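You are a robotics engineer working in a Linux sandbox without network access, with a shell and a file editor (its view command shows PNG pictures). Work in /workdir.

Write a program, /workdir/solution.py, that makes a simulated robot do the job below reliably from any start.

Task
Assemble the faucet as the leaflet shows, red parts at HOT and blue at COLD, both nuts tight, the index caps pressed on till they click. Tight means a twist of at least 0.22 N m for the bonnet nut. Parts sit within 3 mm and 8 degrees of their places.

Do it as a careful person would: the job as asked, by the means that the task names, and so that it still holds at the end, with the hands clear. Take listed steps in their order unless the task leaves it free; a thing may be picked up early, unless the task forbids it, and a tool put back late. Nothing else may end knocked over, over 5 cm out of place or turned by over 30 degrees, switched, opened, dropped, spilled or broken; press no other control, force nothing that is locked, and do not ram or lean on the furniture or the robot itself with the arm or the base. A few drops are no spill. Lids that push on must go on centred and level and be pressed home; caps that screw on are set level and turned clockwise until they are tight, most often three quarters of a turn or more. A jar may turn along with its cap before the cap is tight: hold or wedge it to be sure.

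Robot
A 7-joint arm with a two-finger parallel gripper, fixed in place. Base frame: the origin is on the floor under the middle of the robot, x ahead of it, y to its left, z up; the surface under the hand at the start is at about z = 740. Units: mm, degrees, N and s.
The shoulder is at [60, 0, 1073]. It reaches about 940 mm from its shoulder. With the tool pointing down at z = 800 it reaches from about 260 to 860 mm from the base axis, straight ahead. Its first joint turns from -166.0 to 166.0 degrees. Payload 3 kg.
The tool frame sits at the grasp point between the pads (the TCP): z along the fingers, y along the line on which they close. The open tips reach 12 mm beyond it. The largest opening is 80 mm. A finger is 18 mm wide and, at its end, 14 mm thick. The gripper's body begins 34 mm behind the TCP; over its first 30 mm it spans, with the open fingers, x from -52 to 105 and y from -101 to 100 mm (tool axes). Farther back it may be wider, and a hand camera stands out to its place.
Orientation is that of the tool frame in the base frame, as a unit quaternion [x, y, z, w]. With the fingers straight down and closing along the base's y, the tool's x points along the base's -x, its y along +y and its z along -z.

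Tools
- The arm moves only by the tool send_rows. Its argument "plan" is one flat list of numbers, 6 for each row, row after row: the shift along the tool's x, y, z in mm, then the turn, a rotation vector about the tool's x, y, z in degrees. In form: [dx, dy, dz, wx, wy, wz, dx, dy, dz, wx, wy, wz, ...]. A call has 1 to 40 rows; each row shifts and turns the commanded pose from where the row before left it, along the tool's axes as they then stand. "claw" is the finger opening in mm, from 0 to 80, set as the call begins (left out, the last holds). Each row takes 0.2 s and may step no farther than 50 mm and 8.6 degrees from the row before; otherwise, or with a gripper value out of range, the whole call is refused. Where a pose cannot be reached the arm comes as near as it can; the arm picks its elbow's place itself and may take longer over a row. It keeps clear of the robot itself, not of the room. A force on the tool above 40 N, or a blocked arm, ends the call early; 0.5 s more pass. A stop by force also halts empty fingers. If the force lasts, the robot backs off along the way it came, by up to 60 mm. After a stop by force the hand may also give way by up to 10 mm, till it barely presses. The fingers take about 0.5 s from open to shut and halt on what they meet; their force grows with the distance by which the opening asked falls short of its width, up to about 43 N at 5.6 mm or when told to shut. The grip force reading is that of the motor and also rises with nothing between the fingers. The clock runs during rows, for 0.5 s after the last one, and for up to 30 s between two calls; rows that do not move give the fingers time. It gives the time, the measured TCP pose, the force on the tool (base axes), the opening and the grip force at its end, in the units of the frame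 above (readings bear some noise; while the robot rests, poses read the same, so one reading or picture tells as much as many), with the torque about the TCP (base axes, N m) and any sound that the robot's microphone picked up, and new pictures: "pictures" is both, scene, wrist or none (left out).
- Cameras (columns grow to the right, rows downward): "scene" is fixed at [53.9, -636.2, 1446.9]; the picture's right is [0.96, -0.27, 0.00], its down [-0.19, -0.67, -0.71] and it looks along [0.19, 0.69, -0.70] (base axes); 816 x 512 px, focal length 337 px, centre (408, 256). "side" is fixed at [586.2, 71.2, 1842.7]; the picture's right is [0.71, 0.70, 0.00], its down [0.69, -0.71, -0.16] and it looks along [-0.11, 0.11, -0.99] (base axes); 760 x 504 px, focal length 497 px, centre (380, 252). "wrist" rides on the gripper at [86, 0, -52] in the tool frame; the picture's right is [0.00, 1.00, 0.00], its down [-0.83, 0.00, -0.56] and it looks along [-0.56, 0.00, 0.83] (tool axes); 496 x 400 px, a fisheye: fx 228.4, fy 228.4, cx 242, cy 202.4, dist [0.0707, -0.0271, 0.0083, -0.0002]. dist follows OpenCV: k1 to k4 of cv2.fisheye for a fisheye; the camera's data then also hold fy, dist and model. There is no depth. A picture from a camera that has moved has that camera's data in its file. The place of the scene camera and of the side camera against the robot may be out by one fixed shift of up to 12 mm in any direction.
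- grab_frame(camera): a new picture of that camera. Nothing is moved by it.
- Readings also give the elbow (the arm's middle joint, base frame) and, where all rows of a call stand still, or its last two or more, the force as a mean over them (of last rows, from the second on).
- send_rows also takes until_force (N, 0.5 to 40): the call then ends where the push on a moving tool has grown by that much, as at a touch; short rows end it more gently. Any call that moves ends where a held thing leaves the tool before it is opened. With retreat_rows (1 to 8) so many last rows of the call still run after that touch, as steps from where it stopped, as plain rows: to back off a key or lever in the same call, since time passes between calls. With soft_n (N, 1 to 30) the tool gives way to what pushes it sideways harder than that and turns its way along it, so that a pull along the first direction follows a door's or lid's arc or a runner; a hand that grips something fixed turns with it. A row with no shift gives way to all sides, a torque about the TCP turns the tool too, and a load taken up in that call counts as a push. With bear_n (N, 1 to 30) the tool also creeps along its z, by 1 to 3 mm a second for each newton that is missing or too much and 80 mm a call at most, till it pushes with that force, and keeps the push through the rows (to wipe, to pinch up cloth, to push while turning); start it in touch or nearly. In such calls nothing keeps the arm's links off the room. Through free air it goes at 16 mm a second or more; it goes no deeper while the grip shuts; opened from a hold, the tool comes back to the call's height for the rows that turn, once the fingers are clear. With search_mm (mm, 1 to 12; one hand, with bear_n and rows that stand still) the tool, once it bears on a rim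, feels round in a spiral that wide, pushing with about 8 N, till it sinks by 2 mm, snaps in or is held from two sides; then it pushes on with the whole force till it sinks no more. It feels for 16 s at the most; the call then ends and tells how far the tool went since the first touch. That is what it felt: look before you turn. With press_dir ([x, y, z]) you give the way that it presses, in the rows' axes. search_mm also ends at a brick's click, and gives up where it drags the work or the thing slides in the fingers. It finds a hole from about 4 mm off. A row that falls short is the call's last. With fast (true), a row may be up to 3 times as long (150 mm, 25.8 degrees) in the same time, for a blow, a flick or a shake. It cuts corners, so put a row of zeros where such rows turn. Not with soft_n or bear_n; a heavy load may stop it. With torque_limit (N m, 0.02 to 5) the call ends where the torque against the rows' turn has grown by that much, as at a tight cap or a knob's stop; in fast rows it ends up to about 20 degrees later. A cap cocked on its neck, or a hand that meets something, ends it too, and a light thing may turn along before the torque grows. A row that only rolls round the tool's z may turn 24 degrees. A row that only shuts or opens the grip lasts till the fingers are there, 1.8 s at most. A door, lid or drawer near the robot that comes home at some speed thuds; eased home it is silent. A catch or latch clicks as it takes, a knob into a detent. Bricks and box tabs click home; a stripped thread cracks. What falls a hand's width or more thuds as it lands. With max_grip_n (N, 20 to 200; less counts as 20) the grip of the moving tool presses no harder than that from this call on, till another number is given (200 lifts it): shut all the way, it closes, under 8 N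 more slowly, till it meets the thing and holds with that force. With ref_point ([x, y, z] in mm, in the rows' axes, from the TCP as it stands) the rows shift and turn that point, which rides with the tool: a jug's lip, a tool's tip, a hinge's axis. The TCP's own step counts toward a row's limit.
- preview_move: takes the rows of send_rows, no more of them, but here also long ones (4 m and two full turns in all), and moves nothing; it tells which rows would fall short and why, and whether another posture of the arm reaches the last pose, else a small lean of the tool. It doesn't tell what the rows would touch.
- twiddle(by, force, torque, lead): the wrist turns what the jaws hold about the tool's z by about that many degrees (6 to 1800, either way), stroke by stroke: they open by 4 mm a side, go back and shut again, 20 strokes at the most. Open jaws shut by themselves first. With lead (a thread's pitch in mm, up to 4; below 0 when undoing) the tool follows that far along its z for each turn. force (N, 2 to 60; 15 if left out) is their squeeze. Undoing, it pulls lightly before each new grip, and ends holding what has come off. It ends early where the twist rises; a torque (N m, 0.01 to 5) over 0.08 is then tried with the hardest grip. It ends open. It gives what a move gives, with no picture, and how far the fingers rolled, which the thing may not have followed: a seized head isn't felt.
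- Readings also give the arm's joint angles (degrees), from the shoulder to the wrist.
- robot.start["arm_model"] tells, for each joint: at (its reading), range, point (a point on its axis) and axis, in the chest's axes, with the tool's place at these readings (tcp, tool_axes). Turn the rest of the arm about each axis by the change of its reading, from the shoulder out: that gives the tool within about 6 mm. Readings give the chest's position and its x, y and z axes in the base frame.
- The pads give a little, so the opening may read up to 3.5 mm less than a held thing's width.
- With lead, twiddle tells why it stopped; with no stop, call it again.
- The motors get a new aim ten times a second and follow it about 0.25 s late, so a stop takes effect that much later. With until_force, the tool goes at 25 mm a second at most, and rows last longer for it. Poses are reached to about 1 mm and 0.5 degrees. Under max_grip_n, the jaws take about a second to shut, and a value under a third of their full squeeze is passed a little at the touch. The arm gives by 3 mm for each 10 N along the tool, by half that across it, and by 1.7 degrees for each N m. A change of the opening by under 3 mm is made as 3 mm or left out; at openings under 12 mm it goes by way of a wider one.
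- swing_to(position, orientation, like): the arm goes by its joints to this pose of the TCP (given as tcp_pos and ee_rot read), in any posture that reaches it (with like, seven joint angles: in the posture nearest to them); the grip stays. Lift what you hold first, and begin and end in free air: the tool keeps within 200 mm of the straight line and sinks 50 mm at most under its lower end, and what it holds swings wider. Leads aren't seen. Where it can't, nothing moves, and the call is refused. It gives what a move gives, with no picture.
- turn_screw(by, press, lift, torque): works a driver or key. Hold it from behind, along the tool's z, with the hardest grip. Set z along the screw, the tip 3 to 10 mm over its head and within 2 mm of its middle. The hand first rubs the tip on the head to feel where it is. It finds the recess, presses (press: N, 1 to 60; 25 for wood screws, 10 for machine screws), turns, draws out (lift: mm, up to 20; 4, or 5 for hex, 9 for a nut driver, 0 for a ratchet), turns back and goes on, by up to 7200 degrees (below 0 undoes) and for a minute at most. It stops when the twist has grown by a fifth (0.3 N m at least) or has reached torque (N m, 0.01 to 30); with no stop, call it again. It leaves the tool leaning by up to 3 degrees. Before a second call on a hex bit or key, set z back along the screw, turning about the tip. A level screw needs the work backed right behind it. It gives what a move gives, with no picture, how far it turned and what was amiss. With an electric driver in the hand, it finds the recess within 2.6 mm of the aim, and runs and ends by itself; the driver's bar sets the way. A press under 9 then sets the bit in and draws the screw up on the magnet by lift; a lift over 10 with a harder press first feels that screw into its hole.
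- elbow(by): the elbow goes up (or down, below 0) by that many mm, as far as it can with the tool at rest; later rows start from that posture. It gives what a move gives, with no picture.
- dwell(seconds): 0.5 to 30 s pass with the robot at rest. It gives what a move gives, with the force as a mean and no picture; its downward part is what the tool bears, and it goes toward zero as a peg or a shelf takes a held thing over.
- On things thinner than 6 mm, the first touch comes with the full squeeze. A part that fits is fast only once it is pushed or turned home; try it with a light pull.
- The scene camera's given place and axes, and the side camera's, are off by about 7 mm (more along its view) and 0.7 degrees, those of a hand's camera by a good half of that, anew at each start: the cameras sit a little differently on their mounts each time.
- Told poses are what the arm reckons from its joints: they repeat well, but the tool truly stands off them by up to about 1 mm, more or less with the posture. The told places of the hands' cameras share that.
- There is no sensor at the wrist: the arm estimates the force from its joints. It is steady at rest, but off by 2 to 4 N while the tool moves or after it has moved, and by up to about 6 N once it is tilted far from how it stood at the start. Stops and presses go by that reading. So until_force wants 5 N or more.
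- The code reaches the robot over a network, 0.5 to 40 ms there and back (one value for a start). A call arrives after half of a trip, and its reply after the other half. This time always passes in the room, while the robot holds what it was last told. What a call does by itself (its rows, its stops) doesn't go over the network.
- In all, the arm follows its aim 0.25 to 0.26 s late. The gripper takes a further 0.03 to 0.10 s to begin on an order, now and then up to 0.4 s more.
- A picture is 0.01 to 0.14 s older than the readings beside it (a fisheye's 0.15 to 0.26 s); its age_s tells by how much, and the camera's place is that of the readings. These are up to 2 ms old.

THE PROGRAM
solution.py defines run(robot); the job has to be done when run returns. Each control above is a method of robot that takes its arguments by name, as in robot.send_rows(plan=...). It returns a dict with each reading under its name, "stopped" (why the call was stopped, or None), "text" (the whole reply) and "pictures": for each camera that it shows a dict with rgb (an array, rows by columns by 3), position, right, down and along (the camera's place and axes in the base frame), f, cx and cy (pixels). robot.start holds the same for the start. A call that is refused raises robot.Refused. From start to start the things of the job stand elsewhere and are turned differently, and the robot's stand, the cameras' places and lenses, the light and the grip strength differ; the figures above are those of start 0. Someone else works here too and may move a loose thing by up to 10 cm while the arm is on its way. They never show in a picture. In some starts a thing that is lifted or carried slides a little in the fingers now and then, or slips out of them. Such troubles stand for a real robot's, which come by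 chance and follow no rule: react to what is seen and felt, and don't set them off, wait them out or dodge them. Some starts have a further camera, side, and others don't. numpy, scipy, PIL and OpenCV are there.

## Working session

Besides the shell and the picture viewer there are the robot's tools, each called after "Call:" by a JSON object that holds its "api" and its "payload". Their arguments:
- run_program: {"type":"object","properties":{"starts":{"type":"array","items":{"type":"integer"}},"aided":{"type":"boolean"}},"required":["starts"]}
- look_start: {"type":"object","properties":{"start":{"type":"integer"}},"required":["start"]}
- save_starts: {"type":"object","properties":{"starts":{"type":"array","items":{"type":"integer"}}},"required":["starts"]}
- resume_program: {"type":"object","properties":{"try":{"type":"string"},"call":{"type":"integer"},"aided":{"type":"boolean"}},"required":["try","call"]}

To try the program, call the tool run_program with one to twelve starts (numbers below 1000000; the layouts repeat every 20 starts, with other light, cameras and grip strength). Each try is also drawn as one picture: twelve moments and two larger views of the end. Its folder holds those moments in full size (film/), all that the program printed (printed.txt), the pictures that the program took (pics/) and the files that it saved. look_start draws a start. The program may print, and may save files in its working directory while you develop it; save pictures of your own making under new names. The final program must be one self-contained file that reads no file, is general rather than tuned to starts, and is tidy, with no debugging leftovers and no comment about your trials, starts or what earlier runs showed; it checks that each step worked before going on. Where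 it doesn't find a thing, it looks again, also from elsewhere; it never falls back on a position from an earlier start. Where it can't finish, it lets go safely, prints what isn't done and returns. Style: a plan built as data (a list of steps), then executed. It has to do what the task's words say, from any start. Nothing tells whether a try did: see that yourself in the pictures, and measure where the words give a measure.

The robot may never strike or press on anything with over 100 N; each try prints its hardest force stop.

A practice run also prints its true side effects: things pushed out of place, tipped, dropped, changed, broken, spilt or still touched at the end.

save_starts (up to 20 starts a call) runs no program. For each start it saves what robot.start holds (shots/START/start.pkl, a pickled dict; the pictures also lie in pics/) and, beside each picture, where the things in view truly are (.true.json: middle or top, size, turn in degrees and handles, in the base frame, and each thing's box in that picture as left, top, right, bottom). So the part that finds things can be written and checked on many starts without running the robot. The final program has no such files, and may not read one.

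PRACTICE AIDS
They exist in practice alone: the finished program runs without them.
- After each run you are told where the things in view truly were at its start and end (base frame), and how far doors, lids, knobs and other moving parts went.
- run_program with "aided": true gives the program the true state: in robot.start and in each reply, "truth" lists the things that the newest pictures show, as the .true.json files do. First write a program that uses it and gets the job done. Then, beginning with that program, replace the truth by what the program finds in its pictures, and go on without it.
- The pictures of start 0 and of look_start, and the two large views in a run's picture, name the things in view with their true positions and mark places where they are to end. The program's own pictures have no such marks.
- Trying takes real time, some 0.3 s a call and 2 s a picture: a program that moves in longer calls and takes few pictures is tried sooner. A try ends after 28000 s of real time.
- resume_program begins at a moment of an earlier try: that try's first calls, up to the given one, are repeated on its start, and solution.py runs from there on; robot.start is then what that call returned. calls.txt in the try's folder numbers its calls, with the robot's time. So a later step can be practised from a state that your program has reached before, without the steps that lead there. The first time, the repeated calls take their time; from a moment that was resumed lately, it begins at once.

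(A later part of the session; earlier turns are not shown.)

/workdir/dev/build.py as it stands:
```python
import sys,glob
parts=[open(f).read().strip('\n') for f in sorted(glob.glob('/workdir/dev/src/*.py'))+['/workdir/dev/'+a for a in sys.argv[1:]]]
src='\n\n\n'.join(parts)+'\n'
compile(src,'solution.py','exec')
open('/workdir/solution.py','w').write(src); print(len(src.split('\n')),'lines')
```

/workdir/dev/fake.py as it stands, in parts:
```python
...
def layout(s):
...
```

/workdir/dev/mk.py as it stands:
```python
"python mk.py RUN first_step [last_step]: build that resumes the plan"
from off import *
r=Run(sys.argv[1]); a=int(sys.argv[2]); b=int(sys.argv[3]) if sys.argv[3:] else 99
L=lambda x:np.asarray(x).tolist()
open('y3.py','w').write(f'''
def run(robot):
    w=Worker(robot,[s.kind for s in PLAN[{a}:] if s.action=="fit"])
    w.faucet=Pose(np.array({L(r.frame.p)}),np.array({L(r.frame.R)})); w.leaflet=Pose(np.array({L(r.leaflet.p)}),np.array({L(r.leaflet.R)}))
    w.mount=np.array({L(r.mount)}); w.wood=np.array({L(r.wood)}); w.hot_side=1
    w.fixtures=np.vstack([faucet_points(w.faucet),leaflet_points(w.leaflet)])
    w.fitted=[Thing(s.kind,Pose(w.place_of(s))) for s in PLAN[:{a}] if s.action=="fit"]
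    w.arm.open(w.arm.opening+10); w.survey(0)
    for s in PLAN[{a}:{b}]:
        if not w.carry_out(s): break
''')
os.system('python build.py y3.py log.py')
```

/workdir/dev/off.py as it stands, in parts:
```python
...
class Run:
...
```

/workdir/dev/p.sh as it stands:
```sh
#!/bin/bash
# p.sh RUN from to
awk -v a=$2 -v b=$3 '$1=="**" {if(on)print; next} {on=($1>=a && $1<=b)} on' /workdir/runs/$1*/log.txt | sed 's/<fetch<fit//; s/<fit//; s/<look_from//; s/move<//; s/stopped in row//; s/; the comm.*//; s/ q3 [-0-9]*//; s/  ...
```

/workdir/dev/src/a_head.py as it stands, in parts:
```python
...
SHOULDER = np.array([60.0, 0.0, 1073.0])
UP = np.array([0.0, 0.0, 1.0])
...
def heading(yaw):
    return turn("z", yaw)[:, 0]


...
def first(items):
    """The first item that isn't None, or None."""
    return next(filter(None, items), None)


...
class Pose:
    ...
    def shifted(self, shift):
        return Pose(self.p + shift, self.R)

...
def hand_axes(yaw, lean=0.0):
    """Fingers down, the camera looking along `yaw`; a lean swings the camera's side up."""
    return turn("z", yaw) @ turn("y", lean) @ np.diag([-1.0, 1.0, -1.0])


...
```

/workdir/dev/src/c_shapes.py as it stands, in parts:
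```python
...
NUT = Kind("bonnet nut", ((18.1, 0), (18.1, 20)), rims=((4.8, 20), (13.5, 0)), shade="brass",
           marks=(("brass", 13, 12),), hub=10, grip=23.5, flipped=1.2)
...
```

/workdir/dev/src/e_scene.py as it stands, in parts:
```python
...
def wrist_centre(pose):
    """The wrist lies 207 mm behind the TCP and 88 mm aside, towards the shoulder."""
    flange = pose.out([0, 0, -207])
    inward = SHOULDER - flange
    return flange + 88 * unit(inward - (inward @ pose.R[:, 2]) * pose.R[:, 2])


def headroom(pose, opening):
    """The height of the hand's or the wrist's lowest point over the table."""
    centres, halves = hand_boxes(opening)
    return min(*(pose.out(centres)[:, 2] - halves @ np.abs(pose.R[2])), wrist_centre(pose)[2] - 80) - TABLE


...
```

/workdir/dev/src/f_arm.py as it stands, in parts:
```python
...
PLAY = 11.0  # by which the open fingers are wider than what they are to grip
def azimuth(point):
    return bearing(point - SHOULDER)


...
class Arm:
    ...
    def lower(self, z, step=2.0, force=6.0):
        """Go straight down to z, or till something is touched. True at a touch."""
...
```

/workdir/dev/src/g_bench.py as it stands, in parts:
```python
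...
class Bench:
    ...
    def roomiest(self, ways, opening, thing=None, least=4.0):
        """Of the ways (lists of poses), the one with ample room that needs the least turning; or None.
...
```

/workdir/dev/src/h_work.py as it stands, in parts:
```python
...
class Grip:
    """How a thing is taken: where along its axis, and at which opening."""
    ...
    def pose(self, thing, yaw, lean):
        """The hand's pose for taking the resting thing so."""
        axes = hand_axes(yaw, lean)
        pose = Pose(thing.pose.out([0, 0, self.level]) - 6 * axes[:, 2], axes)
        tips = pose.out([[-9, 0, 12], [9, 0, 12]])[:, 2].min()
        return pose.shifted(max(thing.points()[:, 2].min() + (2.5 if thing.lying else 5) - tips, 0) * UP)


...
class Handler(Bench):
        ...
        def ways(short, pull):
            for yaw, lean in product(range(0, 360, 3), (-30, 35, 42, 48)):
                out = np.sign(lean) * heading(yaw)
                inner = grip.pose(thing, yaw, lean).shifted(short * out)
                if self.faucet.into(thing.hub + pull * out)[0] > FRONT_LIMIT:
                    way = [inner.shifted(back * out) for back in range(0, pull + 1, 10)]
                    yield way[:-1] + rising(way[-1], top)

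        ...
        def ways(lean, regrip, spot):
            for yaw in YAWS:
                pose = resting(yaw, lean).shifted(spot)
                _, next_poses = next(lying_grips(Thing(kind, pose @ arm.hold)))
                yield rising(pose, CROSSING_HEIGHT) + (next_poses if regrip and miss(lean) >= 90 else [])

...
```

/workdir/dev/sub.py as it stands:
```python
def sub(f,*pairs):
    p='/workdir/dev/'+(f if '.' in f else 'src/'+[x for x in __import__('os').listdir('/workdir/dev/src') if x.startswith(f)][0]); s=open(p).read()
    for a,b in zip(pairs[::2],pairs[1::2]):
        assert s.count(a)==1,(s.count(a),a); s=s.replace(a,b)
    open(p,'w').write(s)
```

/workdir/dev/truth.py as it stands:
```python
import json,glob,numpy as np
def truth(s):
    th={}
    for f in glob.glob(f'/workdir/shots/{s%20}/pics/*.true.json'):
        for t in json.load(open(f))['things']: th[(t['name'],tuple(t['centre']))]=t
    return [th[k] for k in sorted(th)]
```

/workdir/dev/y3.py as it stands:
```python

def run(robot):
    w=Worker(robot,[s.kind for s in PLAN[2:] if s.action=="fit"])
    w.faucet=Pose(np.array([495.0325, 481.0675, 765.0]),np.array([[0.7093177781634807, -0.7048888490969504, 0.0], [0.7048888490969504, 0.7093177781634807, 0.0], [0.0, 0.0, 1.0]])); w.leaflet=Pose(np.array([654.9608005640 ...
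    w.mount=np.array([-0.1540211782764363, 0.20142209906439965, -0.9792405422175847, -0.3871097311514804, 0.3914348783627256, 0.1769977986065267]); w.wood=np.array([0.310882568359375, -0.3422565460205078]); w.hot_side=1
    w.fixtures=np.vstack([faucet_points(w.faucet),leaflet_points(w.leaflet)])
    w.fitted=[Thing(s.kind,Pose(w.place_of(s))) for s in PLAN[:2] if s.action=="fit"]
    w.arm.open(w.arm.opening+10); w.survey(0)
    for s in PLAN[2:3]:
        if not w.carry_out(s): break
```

```bash
cd /workdir/dev; python - <<'E'
from sub import sub
sub('i','''        arm.lower(home[2] - 4, force=5)
''','''        arm.lower(home[2] - 4, step=1, force=5)
''','''            push = arm.force[2] - idle
            if push > (18 if arm.clicks else 32):
''','''            if arm.force[2] - idle > (18 if arm.clicks else 32):
''','down = abs(arm.pose.p[2] - home[2]) < 2.5','down = -3 < arm.pose.p[2] - home[2] < 4.5','''did not click home")
''','''did not click home")
        arm.clicks = 0
''','Pose(home + 14 * UP, hand_axes(yaw))','Pose(home + 12 * UP, hand_axes(yaw))')
E
cat > t41.py <<'E'
from fake import *
w=layout(0)
nut=[t for t in w.loose if t.kind is NUT and t.pose.p[1]>500][0]; nut.pose=Pose(np.array([683.,656,740]))
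grip=Grip(NUT.grip-6,NUT.width)
for short in (10,14,16.5):
  for lean in (35,42,48,50,52,55):
    p=grip.pose(nut,azimuth(nut.hub)+180,lean).shifted(short*heading(azimuth(nut.hub)+180))
    print(short,lean,p.p,'%.1f'%np.linalg.norm(wrist_centre(p)-SHOULDER),'%.1f'%headroom(p,47))
E
python t41.py; grep -h "draw_out" ../runs/03[15]_*/log.txt | grep -v "look\|open" | cut -c1-170 | head -12
```

```text
10 35 [673.74 646.25 762.41] 726.1 7.4
10 42 [673.35 645.84 761.96] 720.0 7.0
10 48 [673.04 645.52 761.51] 718.2 6.8
10 50 [672.95 645.42 761.36] 718.4 6.7
10 52 [672.86 645.32 761.19] 718.9 -0.7
10 55 [672.73 645.19 760.94] 720.4 -12.4
14 35 [670.99 643.35 762.41] 722.3 7.4
14 42 [670.59 642.94 761.96] 716.1 7.0
14 48 [670.29 642.62 761.51] 714.5 6.8
14 50 [670.19 642.52 761.36] 714.6 6.7
14 52 [670.1  642.42 761.19] 715.2 -0.7
14 55 [669.97 642.28 760.94] 716.7 -12.4
16.5 35 [669.27 641.54 762.41] 719.9 7.4
16.5 42 [668.87 641.12 761.96] 713.8 7.0
16.5 48 [668.57 640.8  761.51] 712.1 6.8
16.5 50 [668.47 640.7  761.36] 712.3 6.7
16.5 52 [668.38 640.61 761.19] 712.8 -0.7
16.5 55 [668.25 640.47 760.94] 714.4 -12.4
147 249.2 move<lower<come_down<draw_out<fetch<fit [480.8 262.7 761.9] tw 133 ln 48 o 47.0/0 F [ 1.5  0.7 -1.3] Tz -0.21 q3 1  
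148 253.7 move<draw_out<fetch<fit [558.2 241.6 762. ] tw 139 ln 48 o 47.0/0 F [-0.1 -0.9 -1.1] Tz 0.11 q3 -2  
149 255.0 shut<take<draw_out<fetch<fit [558.2 241.5 762. ] tw 139 ln 48 o 36.0/34 F [-0.1 -1.  -0.6] Tz -0.03 q3 -2  
150 258.7 move<draw_out<fetch<fit [481.5 262.7 762.9] tw 133 ln 48 o 36.0/34 F [ 0.3  0.5 -2.5] Tz -0.01 q3 1 held bonnet nut off [ 0.3 -0.2  0.2] tilt 0/-0 
151 259.6 move<lower<draw_out<fetch<fit [481.7 262.7 761.9] tw 133 ln 48 o 36.0/34 F [0.3 0.9 0. ] Tz -0.19 q3 1 held bonnet nut off [ 0.2 -0.2  0.1] tilt 0/-0 
153 262.5 move<draw_out<fetch<fit [481.1 262.  805.2] tw 133 ln 48 o 47.0/0 F [ 0.8  0.2 -1.7] Tz -0.14 q3 1  
56 96.0 move<lower<come_down<draw_out<fetch<fit [813.7 284.9 762.5] tw 138 ln 48 o 47.4/0 F [-1.6  1.4  4.7] Tz -0.15 q3 -35  
57 100.7 move<draw_out<fetch<fit [887.5 256.6 763.7] tw 142 ln 48 o 47.4/0 F [-3.2  3.   4.2] Tz -0.43 q3 -27  
58 102.0 shut<take<draw_out<fetch<fit [887.9 256.2 763.4] tw 141 ln 48 o 34.6/22 F [-2.3  3.5  3.1] Tz -0.58 q3 -27  
59 105.7 move<draw_out<fetch<fit [814.4 285.1 763.7] tw 138 ln 48 o 34.6/23 F [-1.3  1.8 -0.2] Tz -0.33 q3 -36 held bonnet nut off [1.  0.4 0.1] tilt 0/-0 
60 106.6 move<lower<draw_out<fetch<fit [814.3 285.1 762.9] tw 138 ln 48 o 34.6/22 F [0.  1.3 4.4] Tz -0.42 q3 -36 held bonnet nut off [0.9 0.4 0.3] tilt 0/-0 
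62 109.4 move<draw_out<fetch<fit [813.9 285.2 805. ] tw 138 ln 48 o 47.7/0 F [-1.7  1.9  2. ] Tz -0.21 q3 -36  
```

```bash
cd /workdir/dev; python - <<'E'
from sub import sub
sub('h','''        way = first(self.roomiest(ways(short, pull), span + PLAY, thing, least) for (short, least), pull in
                    product(((0, 4), (span / 7, 4), (span / 3.6, 4), (span / 3.6, -8)), (80, 40)))
''','''        reaches = ((0, 4), (span / 7, 4), (span / 3.6, 4), (span / 3.6, -8), (9 + span / 5, 4))
        way = first(self.roomiest(ways(short, pull), span + PLAY, thing, least)
                    for (short, least), pull in product(reaches, (80, 40)))
''')
sub('f','SHOULDER) < 712','SHOULDER) < 715')
E
python mk.py 035_start140 5 6
```

```text
1439 lines
```

Call:
{"api": "resume_program", "payload": {"try": "035_start140", "call": 122, "aided": true}}

```text
start 140: the program ran to its end; ended at 268 s after 27 calls; force stops 0; side effects: none; picture: runs/036_start140/film.png
truly, at the start (base frame, mm): red valve cartridge middle [692.0, 267.0, 772.0], turned -142.0 degrees; chrome collar middle [480.0, 618.0, 753.0], turned -80.0 degrees; acrylic knob middle [661.0, -74.0, 757.0], turned -87.0 degrees; blue valve cartridge middle [466.0, 174.0, 772.0], turned -56.0 degrees; chrome collar middle [460.0, 418.0, 753.0], turned 21.0 degrees; acrylic knob middle [579.0, -104.0, 757.0], turned 176.0 degrees; lift rod middle [490.0, -150.0, 790.0], turned -113.0 degrees; bonnet nut middle [690.0, 557.0, 750.0], turned -34.0 degrees; red index cap middle [516.0, 32.0, 747.0], turned 158.0 degrees; bonnet nut middle [592.0, 425.0, 750.0], turned -142.0 degrees; blue index cap middle [463.0, 51.0, 747.0], turned 157.0 degrees
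truly, at the end (base frame, mm): red valve cartridge middle [590.0, 241.0, 819.0], turned -162.0 degrees; chrome collar middle [480.0, 618.0, 753.0], turned -80.0 degrees; acrylic knob middle [661.0, -74.0, 757.0], turned -87.0 degrees; blue valve cartridge middle [590.0, 139.0, 819.0], turned -13.0 degrees; chrome collar middle [460.0, 418.0, 753.0], turned 21.0 degrees; acrylic knob middle [579.0, -104.0, 757.0], turned 176.0 degrees; lift rod middle [490.0, -150.0, 790.0], turned -113.0 degrees; bonnet nut middle [697.0, 665.0, 750.0], turned -7.0 degrees; red index cap middle [516.0, 32.0, 747.0], turned 158.0 degrees; bonnet nut middle [590.0, 241.0, 805.0], turned -173.0 degrees; blue index cap middle [463.0, 51.0, 747.0], turned 157.0 degrees
[17] fit the bonnet nut at COLD: the fingers did not close on the bonnet nut
[21] fit the bonnet nut at COLD: there is no room to grip the bonnet nut
[23] fit the bonnet nut at COLD: there is no room to grip the bonnet nut
[25] fit the bonnet nut at COLD: there is no room to grip the bonnet nut
[27] fit the bonnet nut at COLD: there is no room to grip the bonnet nut
```

```bash
cd /workdir/dev; sed -n 11,20p ../runs/036*/log.txt | cut -c1-190; python - <<'E'
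from off import *
r=Run('036')
for i in (8,9,10,11,12,13,14,15,16):
    c=r.calls[i]; print(i,c['st'][-3:],[t['centre'] for t in c['truth'] or [] if 'nut' in t['name'] and t['centre'][1]>500], '%.1f'%np.linalg.norm(wrist_centre(Pose(c['p'],c['R']))-SHOULDER))
E
```

```text
10 238.0 move<travel<look_from<come_down<draw_out<fetch<fit [595.5 605.4 805. ] tw 161 ln 48 o 46.9/0 F [3.4 0.2 0. ] Tz -0.06 q3 -31  
11 238.8 look<look_from<come_down<draw_out<fetch<fit [595.5 605.4 804.9] tw 161 ln 48 o 46.9/0 F [ 3.1  0.3 -0.2] Tz -0.07 q3 -31  
12 241.5 move<lower<come_down<draw_out<fetch<fit [596.1 605.1 762.6] tw 161 ln 48 o 46.9/0 F [ 2.8 -0.3  0.9] Tz -0.12 q3 -34  
13 246.4 move<draw_out<fetch<fit [665.1 644.9 762.7] tw 164 ln 48 o 46.9/0 F [ 2.4  0.2 -0.1] Tz -0.09 q3 -4  
14 247.7 shut<take<draw_out<fetch<fit [664.9 645.1 762.8] tw 164 ln 48 o 0.0/23 F [ 2.1 -0.5  0.5] Tz 0.07 q3 -4  
15 249.2 open<take<draw_out<fetch<fit [664.9 645.1 762.8] tw 164 ln 48 o 47.7/0 F [ 2.2 -0.6  0.6] Tz 0.08 q3 -4  
16 250.3 open<draw_out<fetch<fit [664.9 645.1 762.8] tw 164 ln 48 o 47.7/0 F [ 2.3 -0.7  0.6] Tz 0.08 q3 -4  
17 252.8 move<draw_out<fetch<fit [595.1 604.7 806.1] tw 162 ln 48 o 47.7/0 F [4.5 0.5 1.2] Tz -0.03 q3 -29  
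** fit the bonnet nut at COLD: the fingers did not close on the bonnet nut
18 256.6 move<travel<look_from<look_at<measure<find<fetch<fit [543.4 611.7 879.7] tw 78 ln 0 o 47.7/0 F [2.6 1.3 0.2] Tz 0.05 q3 4  
8 ['find', 'fetch', 'fit'] [[683.0, 656.0, 750.0]] 692.8
9 ['find', 'fetch', 'fit'] [[683.0, 656.0, 750.0]] 692.7
10 ['draw_out', 'fetch', 'fit'] [[683.0, 656.0, 750.0]] 627.9
11 ['draw_out', 'fetch', 'fit'] [[683.0, 656.0, 750.0]] 627.9
12 ['draw_out', 'fetch', 'fit'] [[683.0, 656.0, 750.0]] 641.4
13 ['draw_out', 'fetch', 'fit'] [[683.0, 656.0, 750.0]] 712.9
14 ['draw_out', 'fetch', 'fit'] [[697.0, 665.0, 750.0]] 712.8
15 ['draw_out', 'fetch', 'fit'] [[697.0, 665.0, 750.0]] 712.8
16 ['draw_out', 'fetch', 'fit'] [[697.0, 665.0, 750.0]] 712.8
```

```bash
cd /workdir/dev; python - <<'E'
from sub import sub
sub('h',', (9 + span / 5, 4))',')')
sub('f','SHOULDER) < 715','SHOULDER) < 712')
E
python build.py log.py
```

```text
1428 lines
```

Call:
{"api": "run_program", "payload": {"starts": [152,153,154,155,156,157,158,159,160,163,164,172], "aided": true}}

```text
start 152: the program ran to its end; ended at 668 s after 398 calls; force stops 0; side effects: none; picture: runs/037_start152/film.png
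truly, at the start (base frame, mm): red valve cartridge middle [545.0, -91.0, 772.0], turned 56.0 degrees; chrome collar middle [625.0, -104.0, 753.0], turned -93.0 degrees; acrylic knob middle [175.0, -535.0, 757.0], turned -124.0 degrees; blue valve cartridge middle [502.0, -505.0, 772.0], turned -30.0 degrees; chrome collar middle [492.0, -293.0, 753.0], turned -85.0 degrees; acrylic knob middle [356.0, -683.0, 757.0], turned 160.0 degrees; lift rod middle [313.0, -539.0, 790.0], turned -146.0 degrees; bonnet nut middle [705.0, -153.0, 750.0], turned 142.0 degrees; red index cap middle [236.0, -435.0, 747.0], turned -168.0 degrees; bonnet nut middle [781.0, -176.0, 750.0], turned -167.0 degrees; blue index cap middle [339.0, -452.0, 747.0], turned 176.0 degrees; rod block middle [313.0, -537.0, 755.0], turned -146.0 degrees
truly, at the end (base frame, mm): red valve cartridge middle [552.0, -353.0, 819.0], turned 25.0 degrees; chrome collar middle [481.0, -424.0, 800.0], turned -133.0 degrees; acrylic knob middle [480.0, -425.0, 832.0], turned -93.0 degrees; blue valve cartridge middle [480.0, -425.0, 819.0], turned -30.0 degrees; chrome collar middle [552.0, -352.0, 800.0], turned -104.0 degrees; acrylic knob middle [552.0, -353.0, 832.0], turned -155.0 degrees; lift rod middle [529.0, -403.0, 810.0], turned -86.0 degrees; bonnet nut middle [552.0, -353.0, 805.0], turned -93.0 degrees; red index cap middle [552.0, -353.0, 852.0], turned -138.0 degrees; bonnet nut middle [480.0, -425.0, 805.0], turned 146.0 degrees; blue index cap middle [480.0, -425.0, 852.0], turned -174.0 degrees; leaflet middle [760.0, -532.0, 873.0], turned -127.0 degrees; rod block middle [313.0, -538.0, 755.0], turned -146.0 degrees
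[63] look_from<insert<fit [ 619.8 -263.8  874.6] heard: thud|stopped in row 7: the held thing left the tool
[63] fit the bonnet nut at HOT: the bonnet nut slipped out of the fingers
[287] fit the knob at HOT: the knob is no longer where it was
[340] feel_down<insert<fit [ 551.  -353.1  862.9] search: [-0.6, -0.5, -4.7]|stopped in row 2: it sank and bears again, or is held from two 
[365] feel_down<insert<fit [ 479.2 -425.8  863.4] search: [-0.2, -0.9, 0.4]|stopped in row 2: it sank and bears again, or is held from two s

start 153: the program ran to its end; ended at 588 s after 354 calls; force stops 0; side effects: none; picture: runs/037_start153/film.png
truly, at the start (base frame, mm): red valve cartridge middle [274.0, 611.0, 772.0], turned -92.0 degrees; chrome collar middle [367.0, 456.0, 753.0], turned -4.0 degrees; acrylic knob middle [635.0, 321.0, 757.0], turned 171.0 degrees; blue valve cartridge middle [495.0, 590.0, 772.0], turned -98.0 degrees; chrome collar middle [471.0, 387.0, 753.0], turned 24.0 degrees; acrylic knob middle [780.0, 338.0, 757.0], turned -149.0 degrees; lift rod middle [758.0, 245.0, 790.0], turned -76.0 degrees; bonnet nut middle [250.0, 502.0, 750.0], turned -88.0 degrees; red index cap middle [569.0, 171.0, 747.0], turned -168.0 degrees; bonnet nut middle [478.0, 660.0, 750.0], turned 65.0 degrees; blue index cap middle [544.0, 315.0, 747.0], turned 59.0 degrees; rod block middle [756.0, 245.0, 755.0], turned -76.0 degrees
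truly, at the end (base frame, mm): red valve cartridge middle [459.0, 517.0, 819.0], turned -112.0 degrees; chrome collar middle [531.0, 445.0, 800.0], turned 85.0 degrees; acrylic knob middle [459.0, 517.0, 832.0], turned -159.0 degrees; blue valve cartridge middle [532.0, 445.0, 819.0], turned -109.0 degrees; chrome collar middle [459.0, 517.0, 800.0], turned 39.0 degrees; acrylic knob middle [532.0, 445.0, 832.0], turned -141.0 degrees; lift rod middle [509.0, 492.0, 810.0], turned -47.0 degrees; bonnet nut middle [531.0, 445.0, 805.0], turned -128.0 degrees; red index cap middle [459.0, 517.0, 853.0], turned -138.0 degrees; bonnet nut middle [459.0, 517.0, 805.0], turned 55.0 degrees; blue index cap middle [531.0, 445.0, 853.0], turned 72.0 degrees; leaflet middle [731.0, 643.0, 873.0], turned -48.0 degrees
[46] feel_down<insert<fit [531.8 444.9 837. ] search: [0.0, -0.7, -12.1]|stopped in row 2: it sank and bears again, or is held from two 
[250] fit the knob at COLD: the knob is no longer where it was
[323] feel_down<insert<fit [531.6 444.3 864.4] search: [0.1, -1.3, -3.5]|stopped in row 2: it sank and bears again, or is held from two s

start 154: the program ran to its end; ended at 526 s after 324 calls; force stops 0; side effects: none; picture: runs/037_start154/film.png
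truly, at the start (base frame, mm): red valve cartridge middle [187.0, 688.0, 772.0], turned -147.0 degrees; chrome collar middle [246.0, 716.0, 753.0], turned -50.0 degrees; acrylic knob middle [196.0, 507.0, 757.0], turned 79.0 degrees; blue valve cartridge middle [106.0, 530.0, 772.0], turned -179.0 degrees; chrome collar middle [425.0, 609.0, 753.0], turned 8.0 degrees; acrylic knob middle [396.0, 390.0, 757.0], turned 152.0 degrees; lift rod middle [595.0, 323.0, 790.0], turned -30.0 degrees; bonnet nut middle [62.0, 627.0, 750.0], turned -24.0 degrees; red index cap middle [406.0, 210.0, 747.0], turned 157.0 degrees; bonnet nut middle [162.0, 609.0, 750.0], turned 95.0 degrees; blue index cap middle [354.0, 242.0, 747.0], turned 176.0 degrees
truly, at the end (base frame, mm): red valve cartridge middle [318.0, 587.0, 819.0], turned -168.0 degrees; chrome collar middle [390.0, 515.0, 800.0], turned -71.0 degrees; acrylic knob middle [318.0, 588.0, 832.0], turned 89.0 degrees; blue valve cartridge middle [390.0, 515.0, 819.0], turned 150.0 degrees; chrome collar middle [318.0, 587.0, 800.0], turned -62.0 degrees; acrylic knob middle [390.0, 516.0, 832.0], turned 172.0 degrees; lift rod middle [367.0, 564.0, 810.0], turned 10.0 degrees; bonnet nut middle [390.0, 515.0, 805.0], turned -82.0 degrees; red index cap middle [317.0, 587.0, 853.0], turned -173.0 degrees; bonnet nut middle [317.0, 588.0, 805.0], turned 68.0 degrees; blue index cap middle [390.0, 515.0, 853.0], turned -164.0 degrees; leaflet middle [583.0, 728.0, 873.0], turned -47.0 degrees
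[121] fit the bonnet nut at COLD: the bonnet nut is no longer where it was

start 155: the program ran to its end; ended at 520 s after 317 calls; force stops 0; side effects: none; picture: runs/037_start155/film.png
truly, at the start (base frame, mm): red valve cartridge middle [478.0, 258.0, 772.0], turned -128.0 degrees; chrome collar middle [614.0, 363.0, 753.0], turned 162.0 degrees; acrylic knob middle [517.0, 50.0, 757.0], turned -75.0 degrees; blue valve cartridge middle [721.0, 135.0, 772.0], turned -16.0 degrees; chrome collar middle [455.0, 494.0, 753.0], turned -90.0 degrees; acrylic knob middle [625.0, -288.0, 757.0], turned 32.0 degrees; lift rod middle [625.0, -110.0, 790.0], turned -55.0 degrees; bonnet nut middle [499.0, 343.0, 750.0], turned -1.0 degrees; red index cap middle [503.0, -180.0, 747.0], turned -18.0 degrees; bonnet nut middle [538.0, 241.0, 750.0], turned 81.0 degrees; blue index cap middle [428.0, 134.0, 747.0], turned 113.0 degrees; rod block middle [623.0, -111.0, 755.0], turned -55.0 degrees
truly, at the end (base frame, mm): red valve cartridge middle [640.0, 191.0, 819.0], turned -148.0 degrees; chrome collar middle [641.0, 191.0, 800.0], turned 152.0 degrees; acrylic knob middle [640.0, 191.0, 832.0], turned -55.0 degrees; blue valve cartridge middle [640.0, 89.0, 819.0], turned 55.0 degrees; chrome collar middle [640.0, 88.0, 800.0], turned -129.0 degrees; acrylic knob middle [641.0, 89.0, 832.0], turned 83.0 degrees; lift rod middle [661.0, 142.0, 810.0], turned -35.0 degrees; bonnet nut middle [640.0, 89.0, 805.0], turned -53.0 degrees; red index cap middle [640.0, 191.0, 853.0], turned 22.0 degrees; bonnet nut middle [640.0, 191.0, 805.0], turned 170.0 degrees; blue index cap middle [640.0, 89.0, 852.0], turned 124.0 degrees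; rod block middle [624.0, -111.0, 755.0], turned -55.0 degrees; leaflet middle [900.0, 114.0, 873.0], turned -81.0 degrees
[46] feel_down<insert<fit [641.1  88.2 836.9] search: [-0.2, -0.2, -12.1]|stopped in row 2: it sank and bears again, or is held from two
[284] feel_down<insert<fit [640.4  86.7 864.4] search: [-0.4, -1.5, -4.1]|stopped in row 2: it sank and bears again, or is held from two

start 156: the program ran to its end; ended at 538 s after 328 calls; force stops 0; side effects: none; picture: runs/037_start156/film.png
truly, at the start (base frame, mm): red valve cartridge middle [513.0, 493.0, 772.0], turned -7.0 degrees; chrome collar middle [421.0, 471.0, 753.0], turned -82.0 degrees; acrylic knob middle [503.0, 227.0, 757.0], turned 169.0 degrees; blue valve cartridge middle [688.0, 174.0, 772.0], turned 1.0 degrees; chrome collar middle [462.0, 98.0, 753.0], turned 75.0 degrees; acrylic knob middle [687.0, 89.0, 757.0], turned -152.0 degrees; lift rod middle [585.0, -171.0, 790.0], turned -113.0 degrees; bonnet nut middle [647.0, 421.0, 750.0], turned -11.0 degrees; red index cap middle [420.0, 8.0, 747.0], turned -50.0 degrees; bonnet nut middle [575.0, 382.0, 750.0], turned 24.0 degrees; blue index cap middle [577.0, -96.0, 747.0], turned 170.0 degrees; rod block middle [584.0, -170.0, 755.0], turned -113.0 degrees
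truly, at the end (base frame, mm): red valve cartridge middle [590.0, 191.0, 819.0], turned -37.0 degrees; chrome collar middle [589.0, 89.0, 800.0], turned -131.0 degrees; acrylic knob middle [590.0, 89.0, 832.0], turned 98.0 degrees; blue valve cartridge middle [590.0, 89.0, 819.0], turned -19.0 degrees; chrome collar middle [589.0, 190.0, 800.0], turned -26.0 degrees; acrylic knob middle [590.0, 190.0, 832.0], turned 138.0 degrees; lift rod middle [609.0, 143.0, 810.0], turned -60.0 degrees; bonnet nut middle [590.0, 89.0, 805.0], turned -50.0 degrees; red index cap middle [590.0, 191.0, 852.0], turned -31.0 degrees; bonnet nut middle [590.0, 191.0, 805.0], turned -15.0 degrees; blue index cap middle [590.0, 89.0, 853.0], turned -170.0 degrees; leaflet middle [849.0, 205.0, 873.0], turned -87.0 degrees
[225] SLIDE move<travel<look_from held knob off [ 0.4  0.9 -0.1] tilt 0/-0 was [ 0.2 -1.6  0.2] -0
[295] feel_down<insert<fit [590.   85.7 862.8] search: [0.0, -0.9, 0.2]|stopped in row 2: it sank and bears again, or is held from two si
[319] SLIDE move<travel<look_from held lift rod off [-0.8  0.8  0.4] tilt 2/2 was [-1.   0.8  0.4] -2

start 157: the program ran to its end; ended at 561 s after 345 calls; force stops 0; side effects: none; picture: runs/037_start157/film.png
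truly, at the start (base frame, mm): red valve cartridge middle [97.0, 818.0, 772.0], turned 100.0 degrees; chrome collar middle [122.0, 443.0, 753.0], turned -138.0 degrees; acrylic knob middle [340.0, 641.0, 757.0], turned 141.0 degrees; blue valve cartridge middle [452.0, 425.0, 772.0], turned -141.0 degrees; chrome collar middle [191.0, 405.0, 753.0], turned -58.0 degrees; acrylic knob middle [573.0, 333.0, 757.0], turned -89.0 degrees; lift rod middle [455.0, 318.0, 790.0], turned -40.0 degrees; bonnet nut middle [224.0, 809.0, 750.0], turned -86.0 degrees; red index cap middle [390.0, 196.0, 747.0], turned -145.0 degrees; bonnet nut middle [193.0, 712.0, 750.0], turned -179.0 degrees; blue index cap middle [307.0, 368.0, 747.0], turned 13.0 degrees; rod block middle [453.0, 317.0, 755.0], turned -40.0 degrees
truly, at the end (base frame, mm): red valve cartridge middle [282.0, 552.0, 819.0], turned 90.0 degrees; chrome collar middle [354.0, 480.0, 800.0], turned -152.0 degrees; acrylic knob middle [282.0, 553.0, 832.0], turned -99.0 degrees; blue valve cartridge middle [354.0, 480.0, 819.0], turned -131.0 degrees; chrome collar middle [282.0, 552.0, 800.0], turned -78.0 degrees; acrylic knob middle [354.0, 480.0, 832.0], turned -79.0 degrees; lift rod middle [333.0, 531.0, 810.0], turned -20.0 degrees; bonnet nut middle [354.0, 480.0, 805.0], turned 175.0 degrees; red index cap middle [282.0, 552.0, 852.0], turned -118.0 degrees; bonnet nut middle [282.0, 552.0, 805.0], turned 154.0 degrees; blue index cap middle [354.0, 481.0, 853.0], turned 22.0 degrees; rod block middle [453.0, 318.0, 755.0], turned -40.0 degrees; leaflet middle [543.0, 688.0, 873.0], turned -35.0 degrees
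[230] pick<fetch<fit [121.3 442.  814.7] stopped in row 3: the held thing left the tool
[230] fit the collar at COLD: the collar slipped out of the fingers
[259] feel_down<insert<fit [282.8 551.4 836. ] search: [-0.1, -0.1, 0.0]|stopped in row 2: it sank and bears again, or is held from two s
[289] SLIDE move<lower<insert held red cap off [-0.5 -0.   2. ] tilt 1/1 was [-0.9 -0.6 -0.3] -0

start 158: the program ran to its end; ended at 652 s after 385 calls; force stops 0; side effects: none; picture: runs/037_start158/film.png
truly, at the start (base frame, mm): red valve cartridge middle [817.0, 230.0, 772.0], turned 85.0 degrees; chrome collar middle [549.0, 281.0, 753.0], turned 73.0 degrees; acrylic knob middle [571.0, 159.0, 757.0], turned 161.0 degrees; blue valve cartridge middle [808.0, 461.0, 772.0], turned 30.0 degrees; chrome collar middle [823.0, 334.0, 753.0], turned -115.0 degrees; acrylic knob middle [609.0, -109.0, 757.0], turned -101.0 degrees; lift rod middle [697.0, -247.0, 790.0], turned -93.0 degrees; bonnet nut middle [697.0, 468.0, 750.0], turned 149.0 degrees; red index cap middle [537.0, -148.0, 747.0], turned 175.0 degrees; bonnet nut middle [615.0, 239.0, 750.0], turned -174.0 degrees; blue index cap middle [615.0, -47.0, 747.0], turned -28.0 degrees
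truly, at the end (base frame, mm): red valve cartridge middle [740.0, 141.0, 819.0], turned 74.0 degrees; chrome collar middle [740.0, 39.0, 800.0], turned 43.0 degrees; acrylic knob middle [740.0, 141.0, 832.0], turned 170.0 degrees; blue valve cartridge middle [740.0, 40.0, 819.0], turned 40.0 degrees; chrome collar middle [740.0, 142.0, 800.0], turned -96.0 degrees; acrylic knob middle [740.0, 40.0, 832.0], turned -71.0 degrees; lift rod middle [759.0, 90.0, 811.0], turned -43.0 degrees; bonnet nut middle [740.0, 39.0, 805.0], turned 141.0 degrees; red index cap middle [740.0, 141.0, 852.0], turned -154.0 degrees; bonnet nut middle [740.0, 141.0, 805.0], turned 156.0 degrees; blue index cap middle [740.0, 40.0, 852.0], turned -18.0 degrees
[137] look_from<insert<fit [723.6 208.3 887. ] stopped in row 10: the held thing left the tool
[137] fit the bonnet nut at COLD: the bonnet nut slipped out of the fingers
[327] feel_down<insert<fit [739.6 141.6 864.1] search: [-1.1, -1.2, -4.2]|stopped in row 2: it sank and bears again, or is held from two

start 159: the program ran to its end; ended at 528 s after 323 calls; force stops 0; side effects: none; picture: runs/037_start159/film.png
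truly, at the start (base frame, mm): red valve cartridge middle [337.0, 734.0, 772.0], turned 107.0 degrees; chrome collar middle [98.0, 760.0, 753.0], turned 62.0 degrees; acrylic knob middle [329.0, 342.0, 757.0], turned 78.0 degrees; blue valve cartridge middle [166.0, 634.0, 772.0], turned -55.0 degrees; chrome collar middle [25.0, 685.0, 753.0], turned -39.0 degrees; acrylic knob middle [233.0, 454.0, 757.0], turned 24.0 degrees; lift rod middle [453.0, 397.0, 790.0], turned -63.0 degrees; bonnet nut middle [-6.0, 755.0, 750.0], turned -27.0 degrees; red index cap middle [415.0, 249.0, 747.0], turned 79.0 degrees; bonnet nut middle [210.0, 769.0, 750.0], turned -24.0 degrees; blue index cap middle [430.0, 461.0, 747.0], turned -75.0 degrees; rod block middle [451.0, 397.0, 755.0], turned -63.0 degrees
truly, at the end (base frame, mm): red valve cartridge middle [282.0, 623.0, 819.0], turned 106.0 degrees; chrome collar middle [282.0, 623.0, 800.0], turned 53.0 degrees; acrylic knob middle [355.0, 551.0, 832.0], turned 98.0 degrees; blue valve cartridge middle [354.0, 551.0, 819.0], turned -75.0 degrees; chrome collar middle [355.0, 551.0, 800.0], turned -70.0 degrees; acrylic knob middle [282.0, 623.0, 832.0], turned -46.0 degrees; lift rod middle [332.0, 600.0, 810.0], turned -24.0 degrees; bonnet nut middle [354.0, 551.0, 805.0], turned -84.0 degrees; red index cap middle [282.0, 623.0, 852.0], turned 109.0 degrees; bonnet nut middle [282.0, 623.0, 805.0], turned -66.0 degrees; blue index cap middle [354.0, 551.0, 852.0], turned -85.0 degrees; rod block middle [453.0, 397.0, 755.0], turned -63.0 degrees
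[55] pick<fetch<fit [210.1 769.  808.5] stopped in row 3: the held thing left the tool
[55] fit the bonnet nut at HOT: the bonnet nut slipped out of the fingers
[266] feel_down<insert<fit [281.2 623.  864.4] search: [-0.9, -0.7, -3.6]|stopped in row 2: it sank and bears again, or is held from two

start 160: the program ran to its end; ended at 550 s after 327 calls; force stops 0; side effects: none; picture: runs/037_start160/film.png
truly, at the start (base frame, mm): red valve cartridge middle [692.0, 267.0, 772.0], turned -142.0 degrees; chrome collar middle [480.0, 618.0, 753.0], turned -80.0 degrees; acrylic knob middle [661.0, -74.0, 757.0], turned -87.0 degrees; blue valve cartridge middle [466.0, 173.0, 772.0], turned -56.0 degrees; chrome collar middle [460.0, 417.0, 753.0], turned 21.0 degrees; acrylic knob middle [579.0, -104.0, 757.0], turned 176.0 degrees; lift rod middle [490.0, -150.0, 790.0], turned -113.0 degrees; bonnet nut middle [690.0, 556.0, 750.0], turned -34.0 degrees; red index cap middle [516.0, 32.0, 747.0], turned 158.0 degrees; bonnet nut middle [592.0, 425.0, 750.0], turned -142.0 degrees; blue index cap middle [463.0, 51.0, 747.0], turned 157.0 degrees; rod block middle [489.0, -149.0, 755.0], turned -113.0 degrees
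truly, at the end (base frame, mm): red valve cartridge middle [591.0, 241.0, 819.0], turned -162.0 degrees; chrome collar middle [589.0, 138.0, 800.0], turned -120.0 degrees; acrylic knob middle [591.0, 241.0, 832.0], turned -57.0 degrees; blue valve cartridge middle [590.0, 139.0, 819.0], turned -16.0 degrees; chrome collar middle [591.0, 242.0, 800.0], turned 1.0 degrees; acrylic knob middle [591.0, 139.0, 832.0], turned -155.0 degrees; lift rod middle [609.0, 189.0, 810.0], turned -61.0 degrees; bonnet nut middle [590.0, 139.0, 805.0], turned -63.0 degrees; red index cap middle [591.0, 241.0, 852.0], turned 178.0 degrees; bonnet nut middle [590.0, 241.0, 805.0], turned -172.0 degrees; blue index cap middle [590.0, 139.0, 852.0], turned 167.0 degrees; leaflet middle [857.0, 108.0, 873.0], turned -86.0 degrees
[271] feel_down<insert<fit [590.3 239.6 864.3] search: [-0.8, -1.2, -3.6]|stopped in row 2: it sank and bears again, or is held from two

start 163: the program ran to its end; ended at 628 s after 383 calls; force stops 0; side effects: none; picture: runs/037_start163/film.png
truly, at the start (base frame, mm): red valve cartridge middle [720.0, 337.0, 772.0], turned 168.0 degrees; chrome collar middle [532.0, 441.0, 753.0], turned -144.0 degrees; acrylic knob middle [567.0, 45.0, 757.0], turned 9.0 degrees; blue valve cartridge middle [587.0, 318.0, 772.0], turned 22.0 degrees; chrome collar middle [660.0, 247.0, 753.0], turned 159.0 degrees; acrylic knob middle [550.0, -264.0, 757.0], turned -22.0 degrees; lift rod middle [626.0, -132.0, 790.0], turned -81.0 degrees; bonnet nut middle [746.0, 452.0, 750.0], turned 30.0 degrees; red index cap middle [557.0, -176.0, 747.0], turned -73.0 degrees; bonnet nut middle [902.0, 251.0, 750.0], turned -91.0 degrees;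 blue index cap middle [744.0, -143.0, 747.0], turned 80.0 degrees; rod block middle [624.0, -131.0, 755.0], turned -81.0 degrees
truly, at the end (base frame, mm): red valve cartridge middle [690.0, 141.0, 819.0], turned 148.0 degrees; chrome collar middle [689.0, 39.0, 800.0], turned 175.0 degrees; acrylic knob middle [690.0, 142.0, 832.0], turned 79.0 degrees; blue valve cartridge middle [691.0, 39.0, 819.0], turned -8.0 degrees; chrome collar middle [691.0, 140.0, 800.0], turned 147.0 degrees; acrylic knob middle [690.0, 39.0, 832.0], turned 18.0 degrees; lift rod middle [709.0, 90.0, 810.0], turned -60.0 degrees; bonnet nut middle [690.0, 39.0, 805.0], turned -10.0 degrees; red index cap middle [690.0, 141.0, 852.0], turned -43.0 degrees; bonnet nut middle [690.0, 141.0, 805.0], turned 175.0 degrees; blue index cap middle [691.0, 39.0, 853.0], turned 110.0 degrees; rod block middle [624.0, -131.0, 755.0], turned -81.0 degrees; leaflet middle [903.0, -9.0, 873.0], turned -93.0 degrees
[79] SLIDE move<travel<look_from held bonnet nut off [ 0.1 -0.6  5.2] tilt 0/-0 was [-0.3 -0.4 -0.5] -0
[80] fit the bonnet nut at HOT: the bonnet nut slid in the fingers
[82] SLIDE move<travel<set_down held bonnet nut off [1.1 0.4 0.1] tilt 5/4 was [ 0.6  0.  -0.5] -4
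[239] pick<fetch<fit [658.9 249.2 814.6] stopped in row 3: the held thing left the tool
[239] fit the collar at HOT: the collar slipped out of the fingers

start 164: the program ran to its end; ended at 540 s after 328 calls; force stops 0; side effects: none; picture: runs/037_start164/film.png
truly, at the start (base frame, mm): red valve cartridge middle [640.0, 279.0, 772.0], turned 28.0 degrees; chrome collar middle [681.0, 209.0, 753.0], turned -132.0 degrees; acrylic knob middle [591.0, 20.0, 757.0], turned 59.0 degrees; blue valve cartridge middle [894.0, 308.0, 772.0], turned 81.0 degrees; chrome collar middle [571.0, 138.0, 753.0], turned 115.0 degrees; acrylic knob middle [674.0, -179.0, 757.0], turned -24.0 degrees; lift rod middle [739.0, -352.0, 790.0], turned -115.0 degrees; bonnet nut middle [678.0, 356.0, 750.0], turned -40.0 degrees; red index cap middle [590.0, -147.0, 747.0], turned -50.0 degrees; bonnet nut middle [769.0, 289.0, 750.0], turned 9.0 degrees; blue index cap middle [625.0, -59.0, 747.0], turned 98.0 degrees
truly, at the end (base frame, mm): red valve cartridge middle [740.0, 91.0, 819.0], turned 10.0 degrees; chrome collar middle [741.0, 91.0, 800.0], turned -141.0 degrees; acrylic knob middle [741.0, 92.0, 832.0], turned -11.0 degrees; blue valve cartridge middle [741.0, -11.0, 819.0], turned -23.0 degrees; chrome collar middle [741.0, -11.0, 800.0], turned 105.0 degrees; acrylic knob middle [741.0, -11.0, 832.0], turned -15.0 degrees; lift rod middle [760.0, 40.0, 810.0], turned -55.0 degrees; bonnet nut middle [740.0, -11.0, 805.0], turned -96.0 degrees; red index cap middle [740.0, 91.0, 852.0], turned -30.0 degrees; bonnet nut middle [740.0, 91.0, 805.0], turned -20.0 degrees; blue index cap middle [740.0, -11.0, 852.0], turned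 107.0 degrees
[33] feel_down<insert<fit [740.1  90.9 837. ] search: [-0.1, 0.1, -12.0]|stopped in row 2: it sank and bears again, or is held from two 
[62] feel_down<insert<fit [740.3 -11.7 837.1] search: [-0.1, -0.4, -12.2]|stopped in row 2: it sank and bears again, or is held from two

start 172: the program ran to its end; ended at 430 s after 241 calls; force stops 0; side effects: none; picture: runs/037_start172/film.png
truly, at the start (base frame, mm): red valve cartridge middle [545.0, -91.0, 772.0], turned 56.0 degrees; chrome collar middle [625.0, -104.0, 753.0], turned -93.0 degrees; acrylic knob middle [175.0, -535.0, 757.0], turned -124.0 degrees; blue valve cartridge middle [502.0, -505.0, 772.0], turned -30.0 degrees; chrome collar middle [492.0, -293.0, 753.0], turned -85.0 degrees; acrylic knob middle [356.0, -683.0, 757.0], turned 160.0 degrees; lift rod middle [314.0, -539.0, 790.0], turned -146.0 degrees; bonnet nut middle [705.0, -153.0, 750.0], turned 142.0 degrees; red index cap middle [236.0, -435.0, 747.0], turned -168.0 degrees; bonnet nut middle [781.0, -176.0, 750.0], turned -167.0 degrees; blue index cap middle [339.0, -452.0, 747.0], turned 176.0 degrees
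truly, at the end (base frame, mm): red valve cartridge middle [552.0, -353.0, 819.0], turned 25.0 degrees; chrome collar middle [625.0, -104.0, 753.0], turned -93.0 degrees; acrylic knob middle [175.0, -535.0, 757.0], turned -124.0 degrees; blue valve cartridge middle [480.0, -425.0, 819.0], turned -26.0 degrees; chrome collar middle [492.0, -293.0, 753.0], turned -85.0 degrees; acrylic knob middle [356.0, -683.0, 757.0], turned 160.0 degrees; lift rod middle [314.0, -539.0, 790.0], turned -146.0 degrees; bonnet nut middle [552.0, -353.0, 805.0], turned 101.0 degrees; red index cap middle [236.0, -435.0, 747.0], turned -168.0 degrees; bonnet nut middle [481.0, -176.0, 750.0], turned -178.0 degrees; blue index cap middle [339.0, -452.0, 747.0], turned 176.0 degrees
[37] feel_down<insert<fit [ 552.8 -352.8  837.1] search: [-0.2, -0.2, -12.0]|stopped in row 2: it sank and bears again, or is held from two
[54] SLIDE feel_down<insert<fit held blue cartridge off [-0.2 -0.2 -0.8] tilt 4/3 was [ 0.4 -0.3  0.3] -0
[54] feel_down<insert<fit [ 477.2 -423.7  837.2] search: [-3.4, 1.3, 0.3]|stopped in row 2: it sank and bears again, or is held from two si
[135] look_from<insert<fit [ 586.9 -336.8  887.8] heard: thud|stopped in row 9: the held thing left the tool
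[135] fit the bonnet nut at COLD: the bonnet nut slipped out of the fingers
[172] pick<fetch<fit [ 527.2 -168.1  806.9] stopped in row 3: the held thing left the tool
[172] fit the bonnet nut at COLD: the bonnet nut slipped out of the fingers
[188] fit the bonnet nut at COLD: the bonnet nut is no longer where it was
[210] set_down<fetch<fit [ 556.4 -164.2  856.1] heard: thud|stopped in row 12: the held thing left the tool
[210] fit the bonnet nut at COLD: the bonnet nut slipped out of the fingers
[240] pick<fetch<fit [ 509.8 -152.7  806.9] stopped in row 3: the held thing left the tool
[240] fit the bonnet nut at COLD: the bonnet nut slipped out of the fingers
[240] Not done: fit the bonnet nut at COLD; tighten the bonnet nut at COLD; fit the collar at HOT; fit the collar at COLD; fit the knob at HOT; fit the knob at COLD; fit the red cap at HOT; press the red cap at HOT; fit the blue cap at COLD; press the blue cap at COLD; fit the lift rod at centre
```

```bash
cd /workdir/dev; ./p.sh 037_start172 133 241 175 | grep -v "look<\|travel<look_at\|travel<survey\|let_go" | sed 's/ F \[[^]]*\] Tz [-0-9.]*//'
```

```text
134 225.6 open<read<travel<insert [ 586.9 -336.8 887.8] tw 63 ln 0 o 47.4/0 
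135 224.2 travel<insert [ 586.9 -336.8 887.8] tw 63 ln 0 o 0.0/26 held bonnet nut off [37.7 3.7 70. ] tilt 0/-0 heard: thud| 9: the held thing left th
** fit the bonnet nut at COLD: the bonnet nut slipped out of the fingers
148 252.9 travel<come_down<pick [ 620.4 -220.8 791.3] tw 72 ln 45 o 47.4/0 
150 255.9 lower<come_down<pick [ 620.7 -220.8 760.3] tw 72 ln 45 o 47.4/0 
151 257.2 shut<take<pick [ 620.5 -220.8 760.2] tw 72 ln 45 o 35.8/33 
152 258.4 lift<pick [ 620.4 -220.6 805.3] tw 72 ln 45 o 35.8/33 held bonnet nut off [ 0.2 -0.3 0.3] tilt 180/0 
153 262.2 travel<set_down [ 505.3 -162.8 796.3] tw 70 ln 30 o 35.8/33 held bonnet nut off [-0.5 -0. -0.8] tilt 105/0 
154 266.3 lower<set_down [ 505. -163.6 765.4] tw 70 ln 30 o 35.8/33 held bonnet nut off [-0.5 -0.4 -0.8] tilt 105/0 18: touch
167 286.0 travel<come_down<pick [ 527.3 -168.3 808.3] tw 69 ln 45 o 47.7/0 
169 289.6 lower<come_down<pick [ 527.2 -168.7 762. ] tw 69 ln 45 o 47.7/0 
170 291.0 shut<take<pick [ 527.1 -168.7 761.8] tw 69 ln 45 o 35.9/33 
171 293.4 open<read<lift<pick [ 527.2 -168.1 806.9] tw 69 ln 45 o 47.4/0 
172 292.1 lift<pick [ 527.2 -168.1 806.9] tw 69 ln 45 o 0.0/25 held bonnet nut off [-63.3 5.3 11.9] tilt 180/90 3: the held thing left the tool
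** fit the bonnet nut at COLD: the bonnet nut slipped out of the fingers
187 323.7 travel<come_down<pick [ 540. -140. 792.6] tw 136 ln 45 o 47.4/0 
** fit the bonnet nut at COLD: the bonnet nut is no longer where it was
189 327.2 raise_elbow [ 540.2 -140. 792.2] tw 136 ln 45 o 47.4/0 out of reach, approached as far as the arm can: row 1
204 362.9 travel<come_down<pick [ 599. -166.9 791.7] tw -53 ln 45 o 47.4/0 
206 366.0 lower<come_down<pick [ 598.9 -165.9 759.8] tw -53 ln 45 o 47.4/0 
207 367.3 shut<take<pick [ 598.9 -165.9 759.8] tw -53 ln 45 o 35.4/33 
208 368.4 lift<pick [ 599. -166.4 805.1] tw -53 ln 45 o 35.4/33 held bonnet nut off [ 0.3 -0.4 0.7] tilt 180/0 
209 372.7 open<read<travel<set_down [ 556.4 -164.2 856.1] tw 2 ln 11 o 47.4/0 
210 371.2 travel<set_down [ 556.4 -164.2 856.1] tw 2 ln 11 o 0.0/26 held bonnet nut off [-1.3 10.4 97.3] tilt 180/34 heard: thud| 12: the held thing
** fit the bonnet nut at COLD: the bonnet nut slipped out of the fingers
211 374.7 raise_elbow [ 556.3 -164. 856. ] tw 2 ln 11 o 47.4/0 out of reach, approached as far as the arm can: row 1
220 390.3 travel<come_down<pick [ 541.8 -146.1 791.6] tw 137 ln 45 o 47.4/0 
222 393.4 lower<come_down<pick [ 541.7 -146.2 760.1] tw 137 ln 45 o 47.4/0 
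223 395.1 shut<take<pick [ 541.7 -146.2 759.9] tw 137 ln 45 o 35.2/33 
224 396.2 lift<pick [ 541.6 -146. 804.4] tw 137 ln 45 o 35.2/33 held bonnet nut off [-0.3 0.8 0.4] tilt 180/0 
225 400.7 travel<set_down [ 505.1 -160.6 796.1] tw 70 ln 30 o 35.2/33 held bonnet nut off [-1.1 -0.3 -1.1] tilt 105/-0 
226 404.8 lower<set_down [ 504.6 -161.8 765.2] tw 70 ln 30 o 35.2/33 held bonnet nut off [-0.8 -1.2 -1.2] tilt 105/-0 18: touch
235 420.2 travel<come_down<pick [ 510.2 -153.2 808. ] tw 68 ln 45 o 47.2/0 
237 423.9 lower<come_down<pick [ 510.7 -153.1 762.2] tw 68 ln 45 o 47.2/0 
238 425.2 shut<take<pick [ 510.7 -153.1 762.2] tw 68 ln 45 o 35.2/34 
239 427.9 open<read<lift<pick [ 509.8 -152.7 806.9] tw 68 ln 45 o 47.4/0 
240 426.6 lift<pick [ 509.8 -152.7 806.9] tw 68 ln 45 o 0.0/25 held bonnet nut off [-17.1 6.3 57.6] tilt 0/-90 3: the held thing left the tool
** fit the bonnet nut at COLD: the bonnet nut slipped out of the fingers
** Not done: fit the bonnet nut at COLD; tighten the bonnet nut at COLD; fit the collar at HOT; fit the collar at COLD; fit the knob at HOT; fit the knob at COLD; fit the red 
241 430.0 travel<withdraw [ 509.5 -152.2 1020.4] tw 68 ln 45 o 47.4/0 
```

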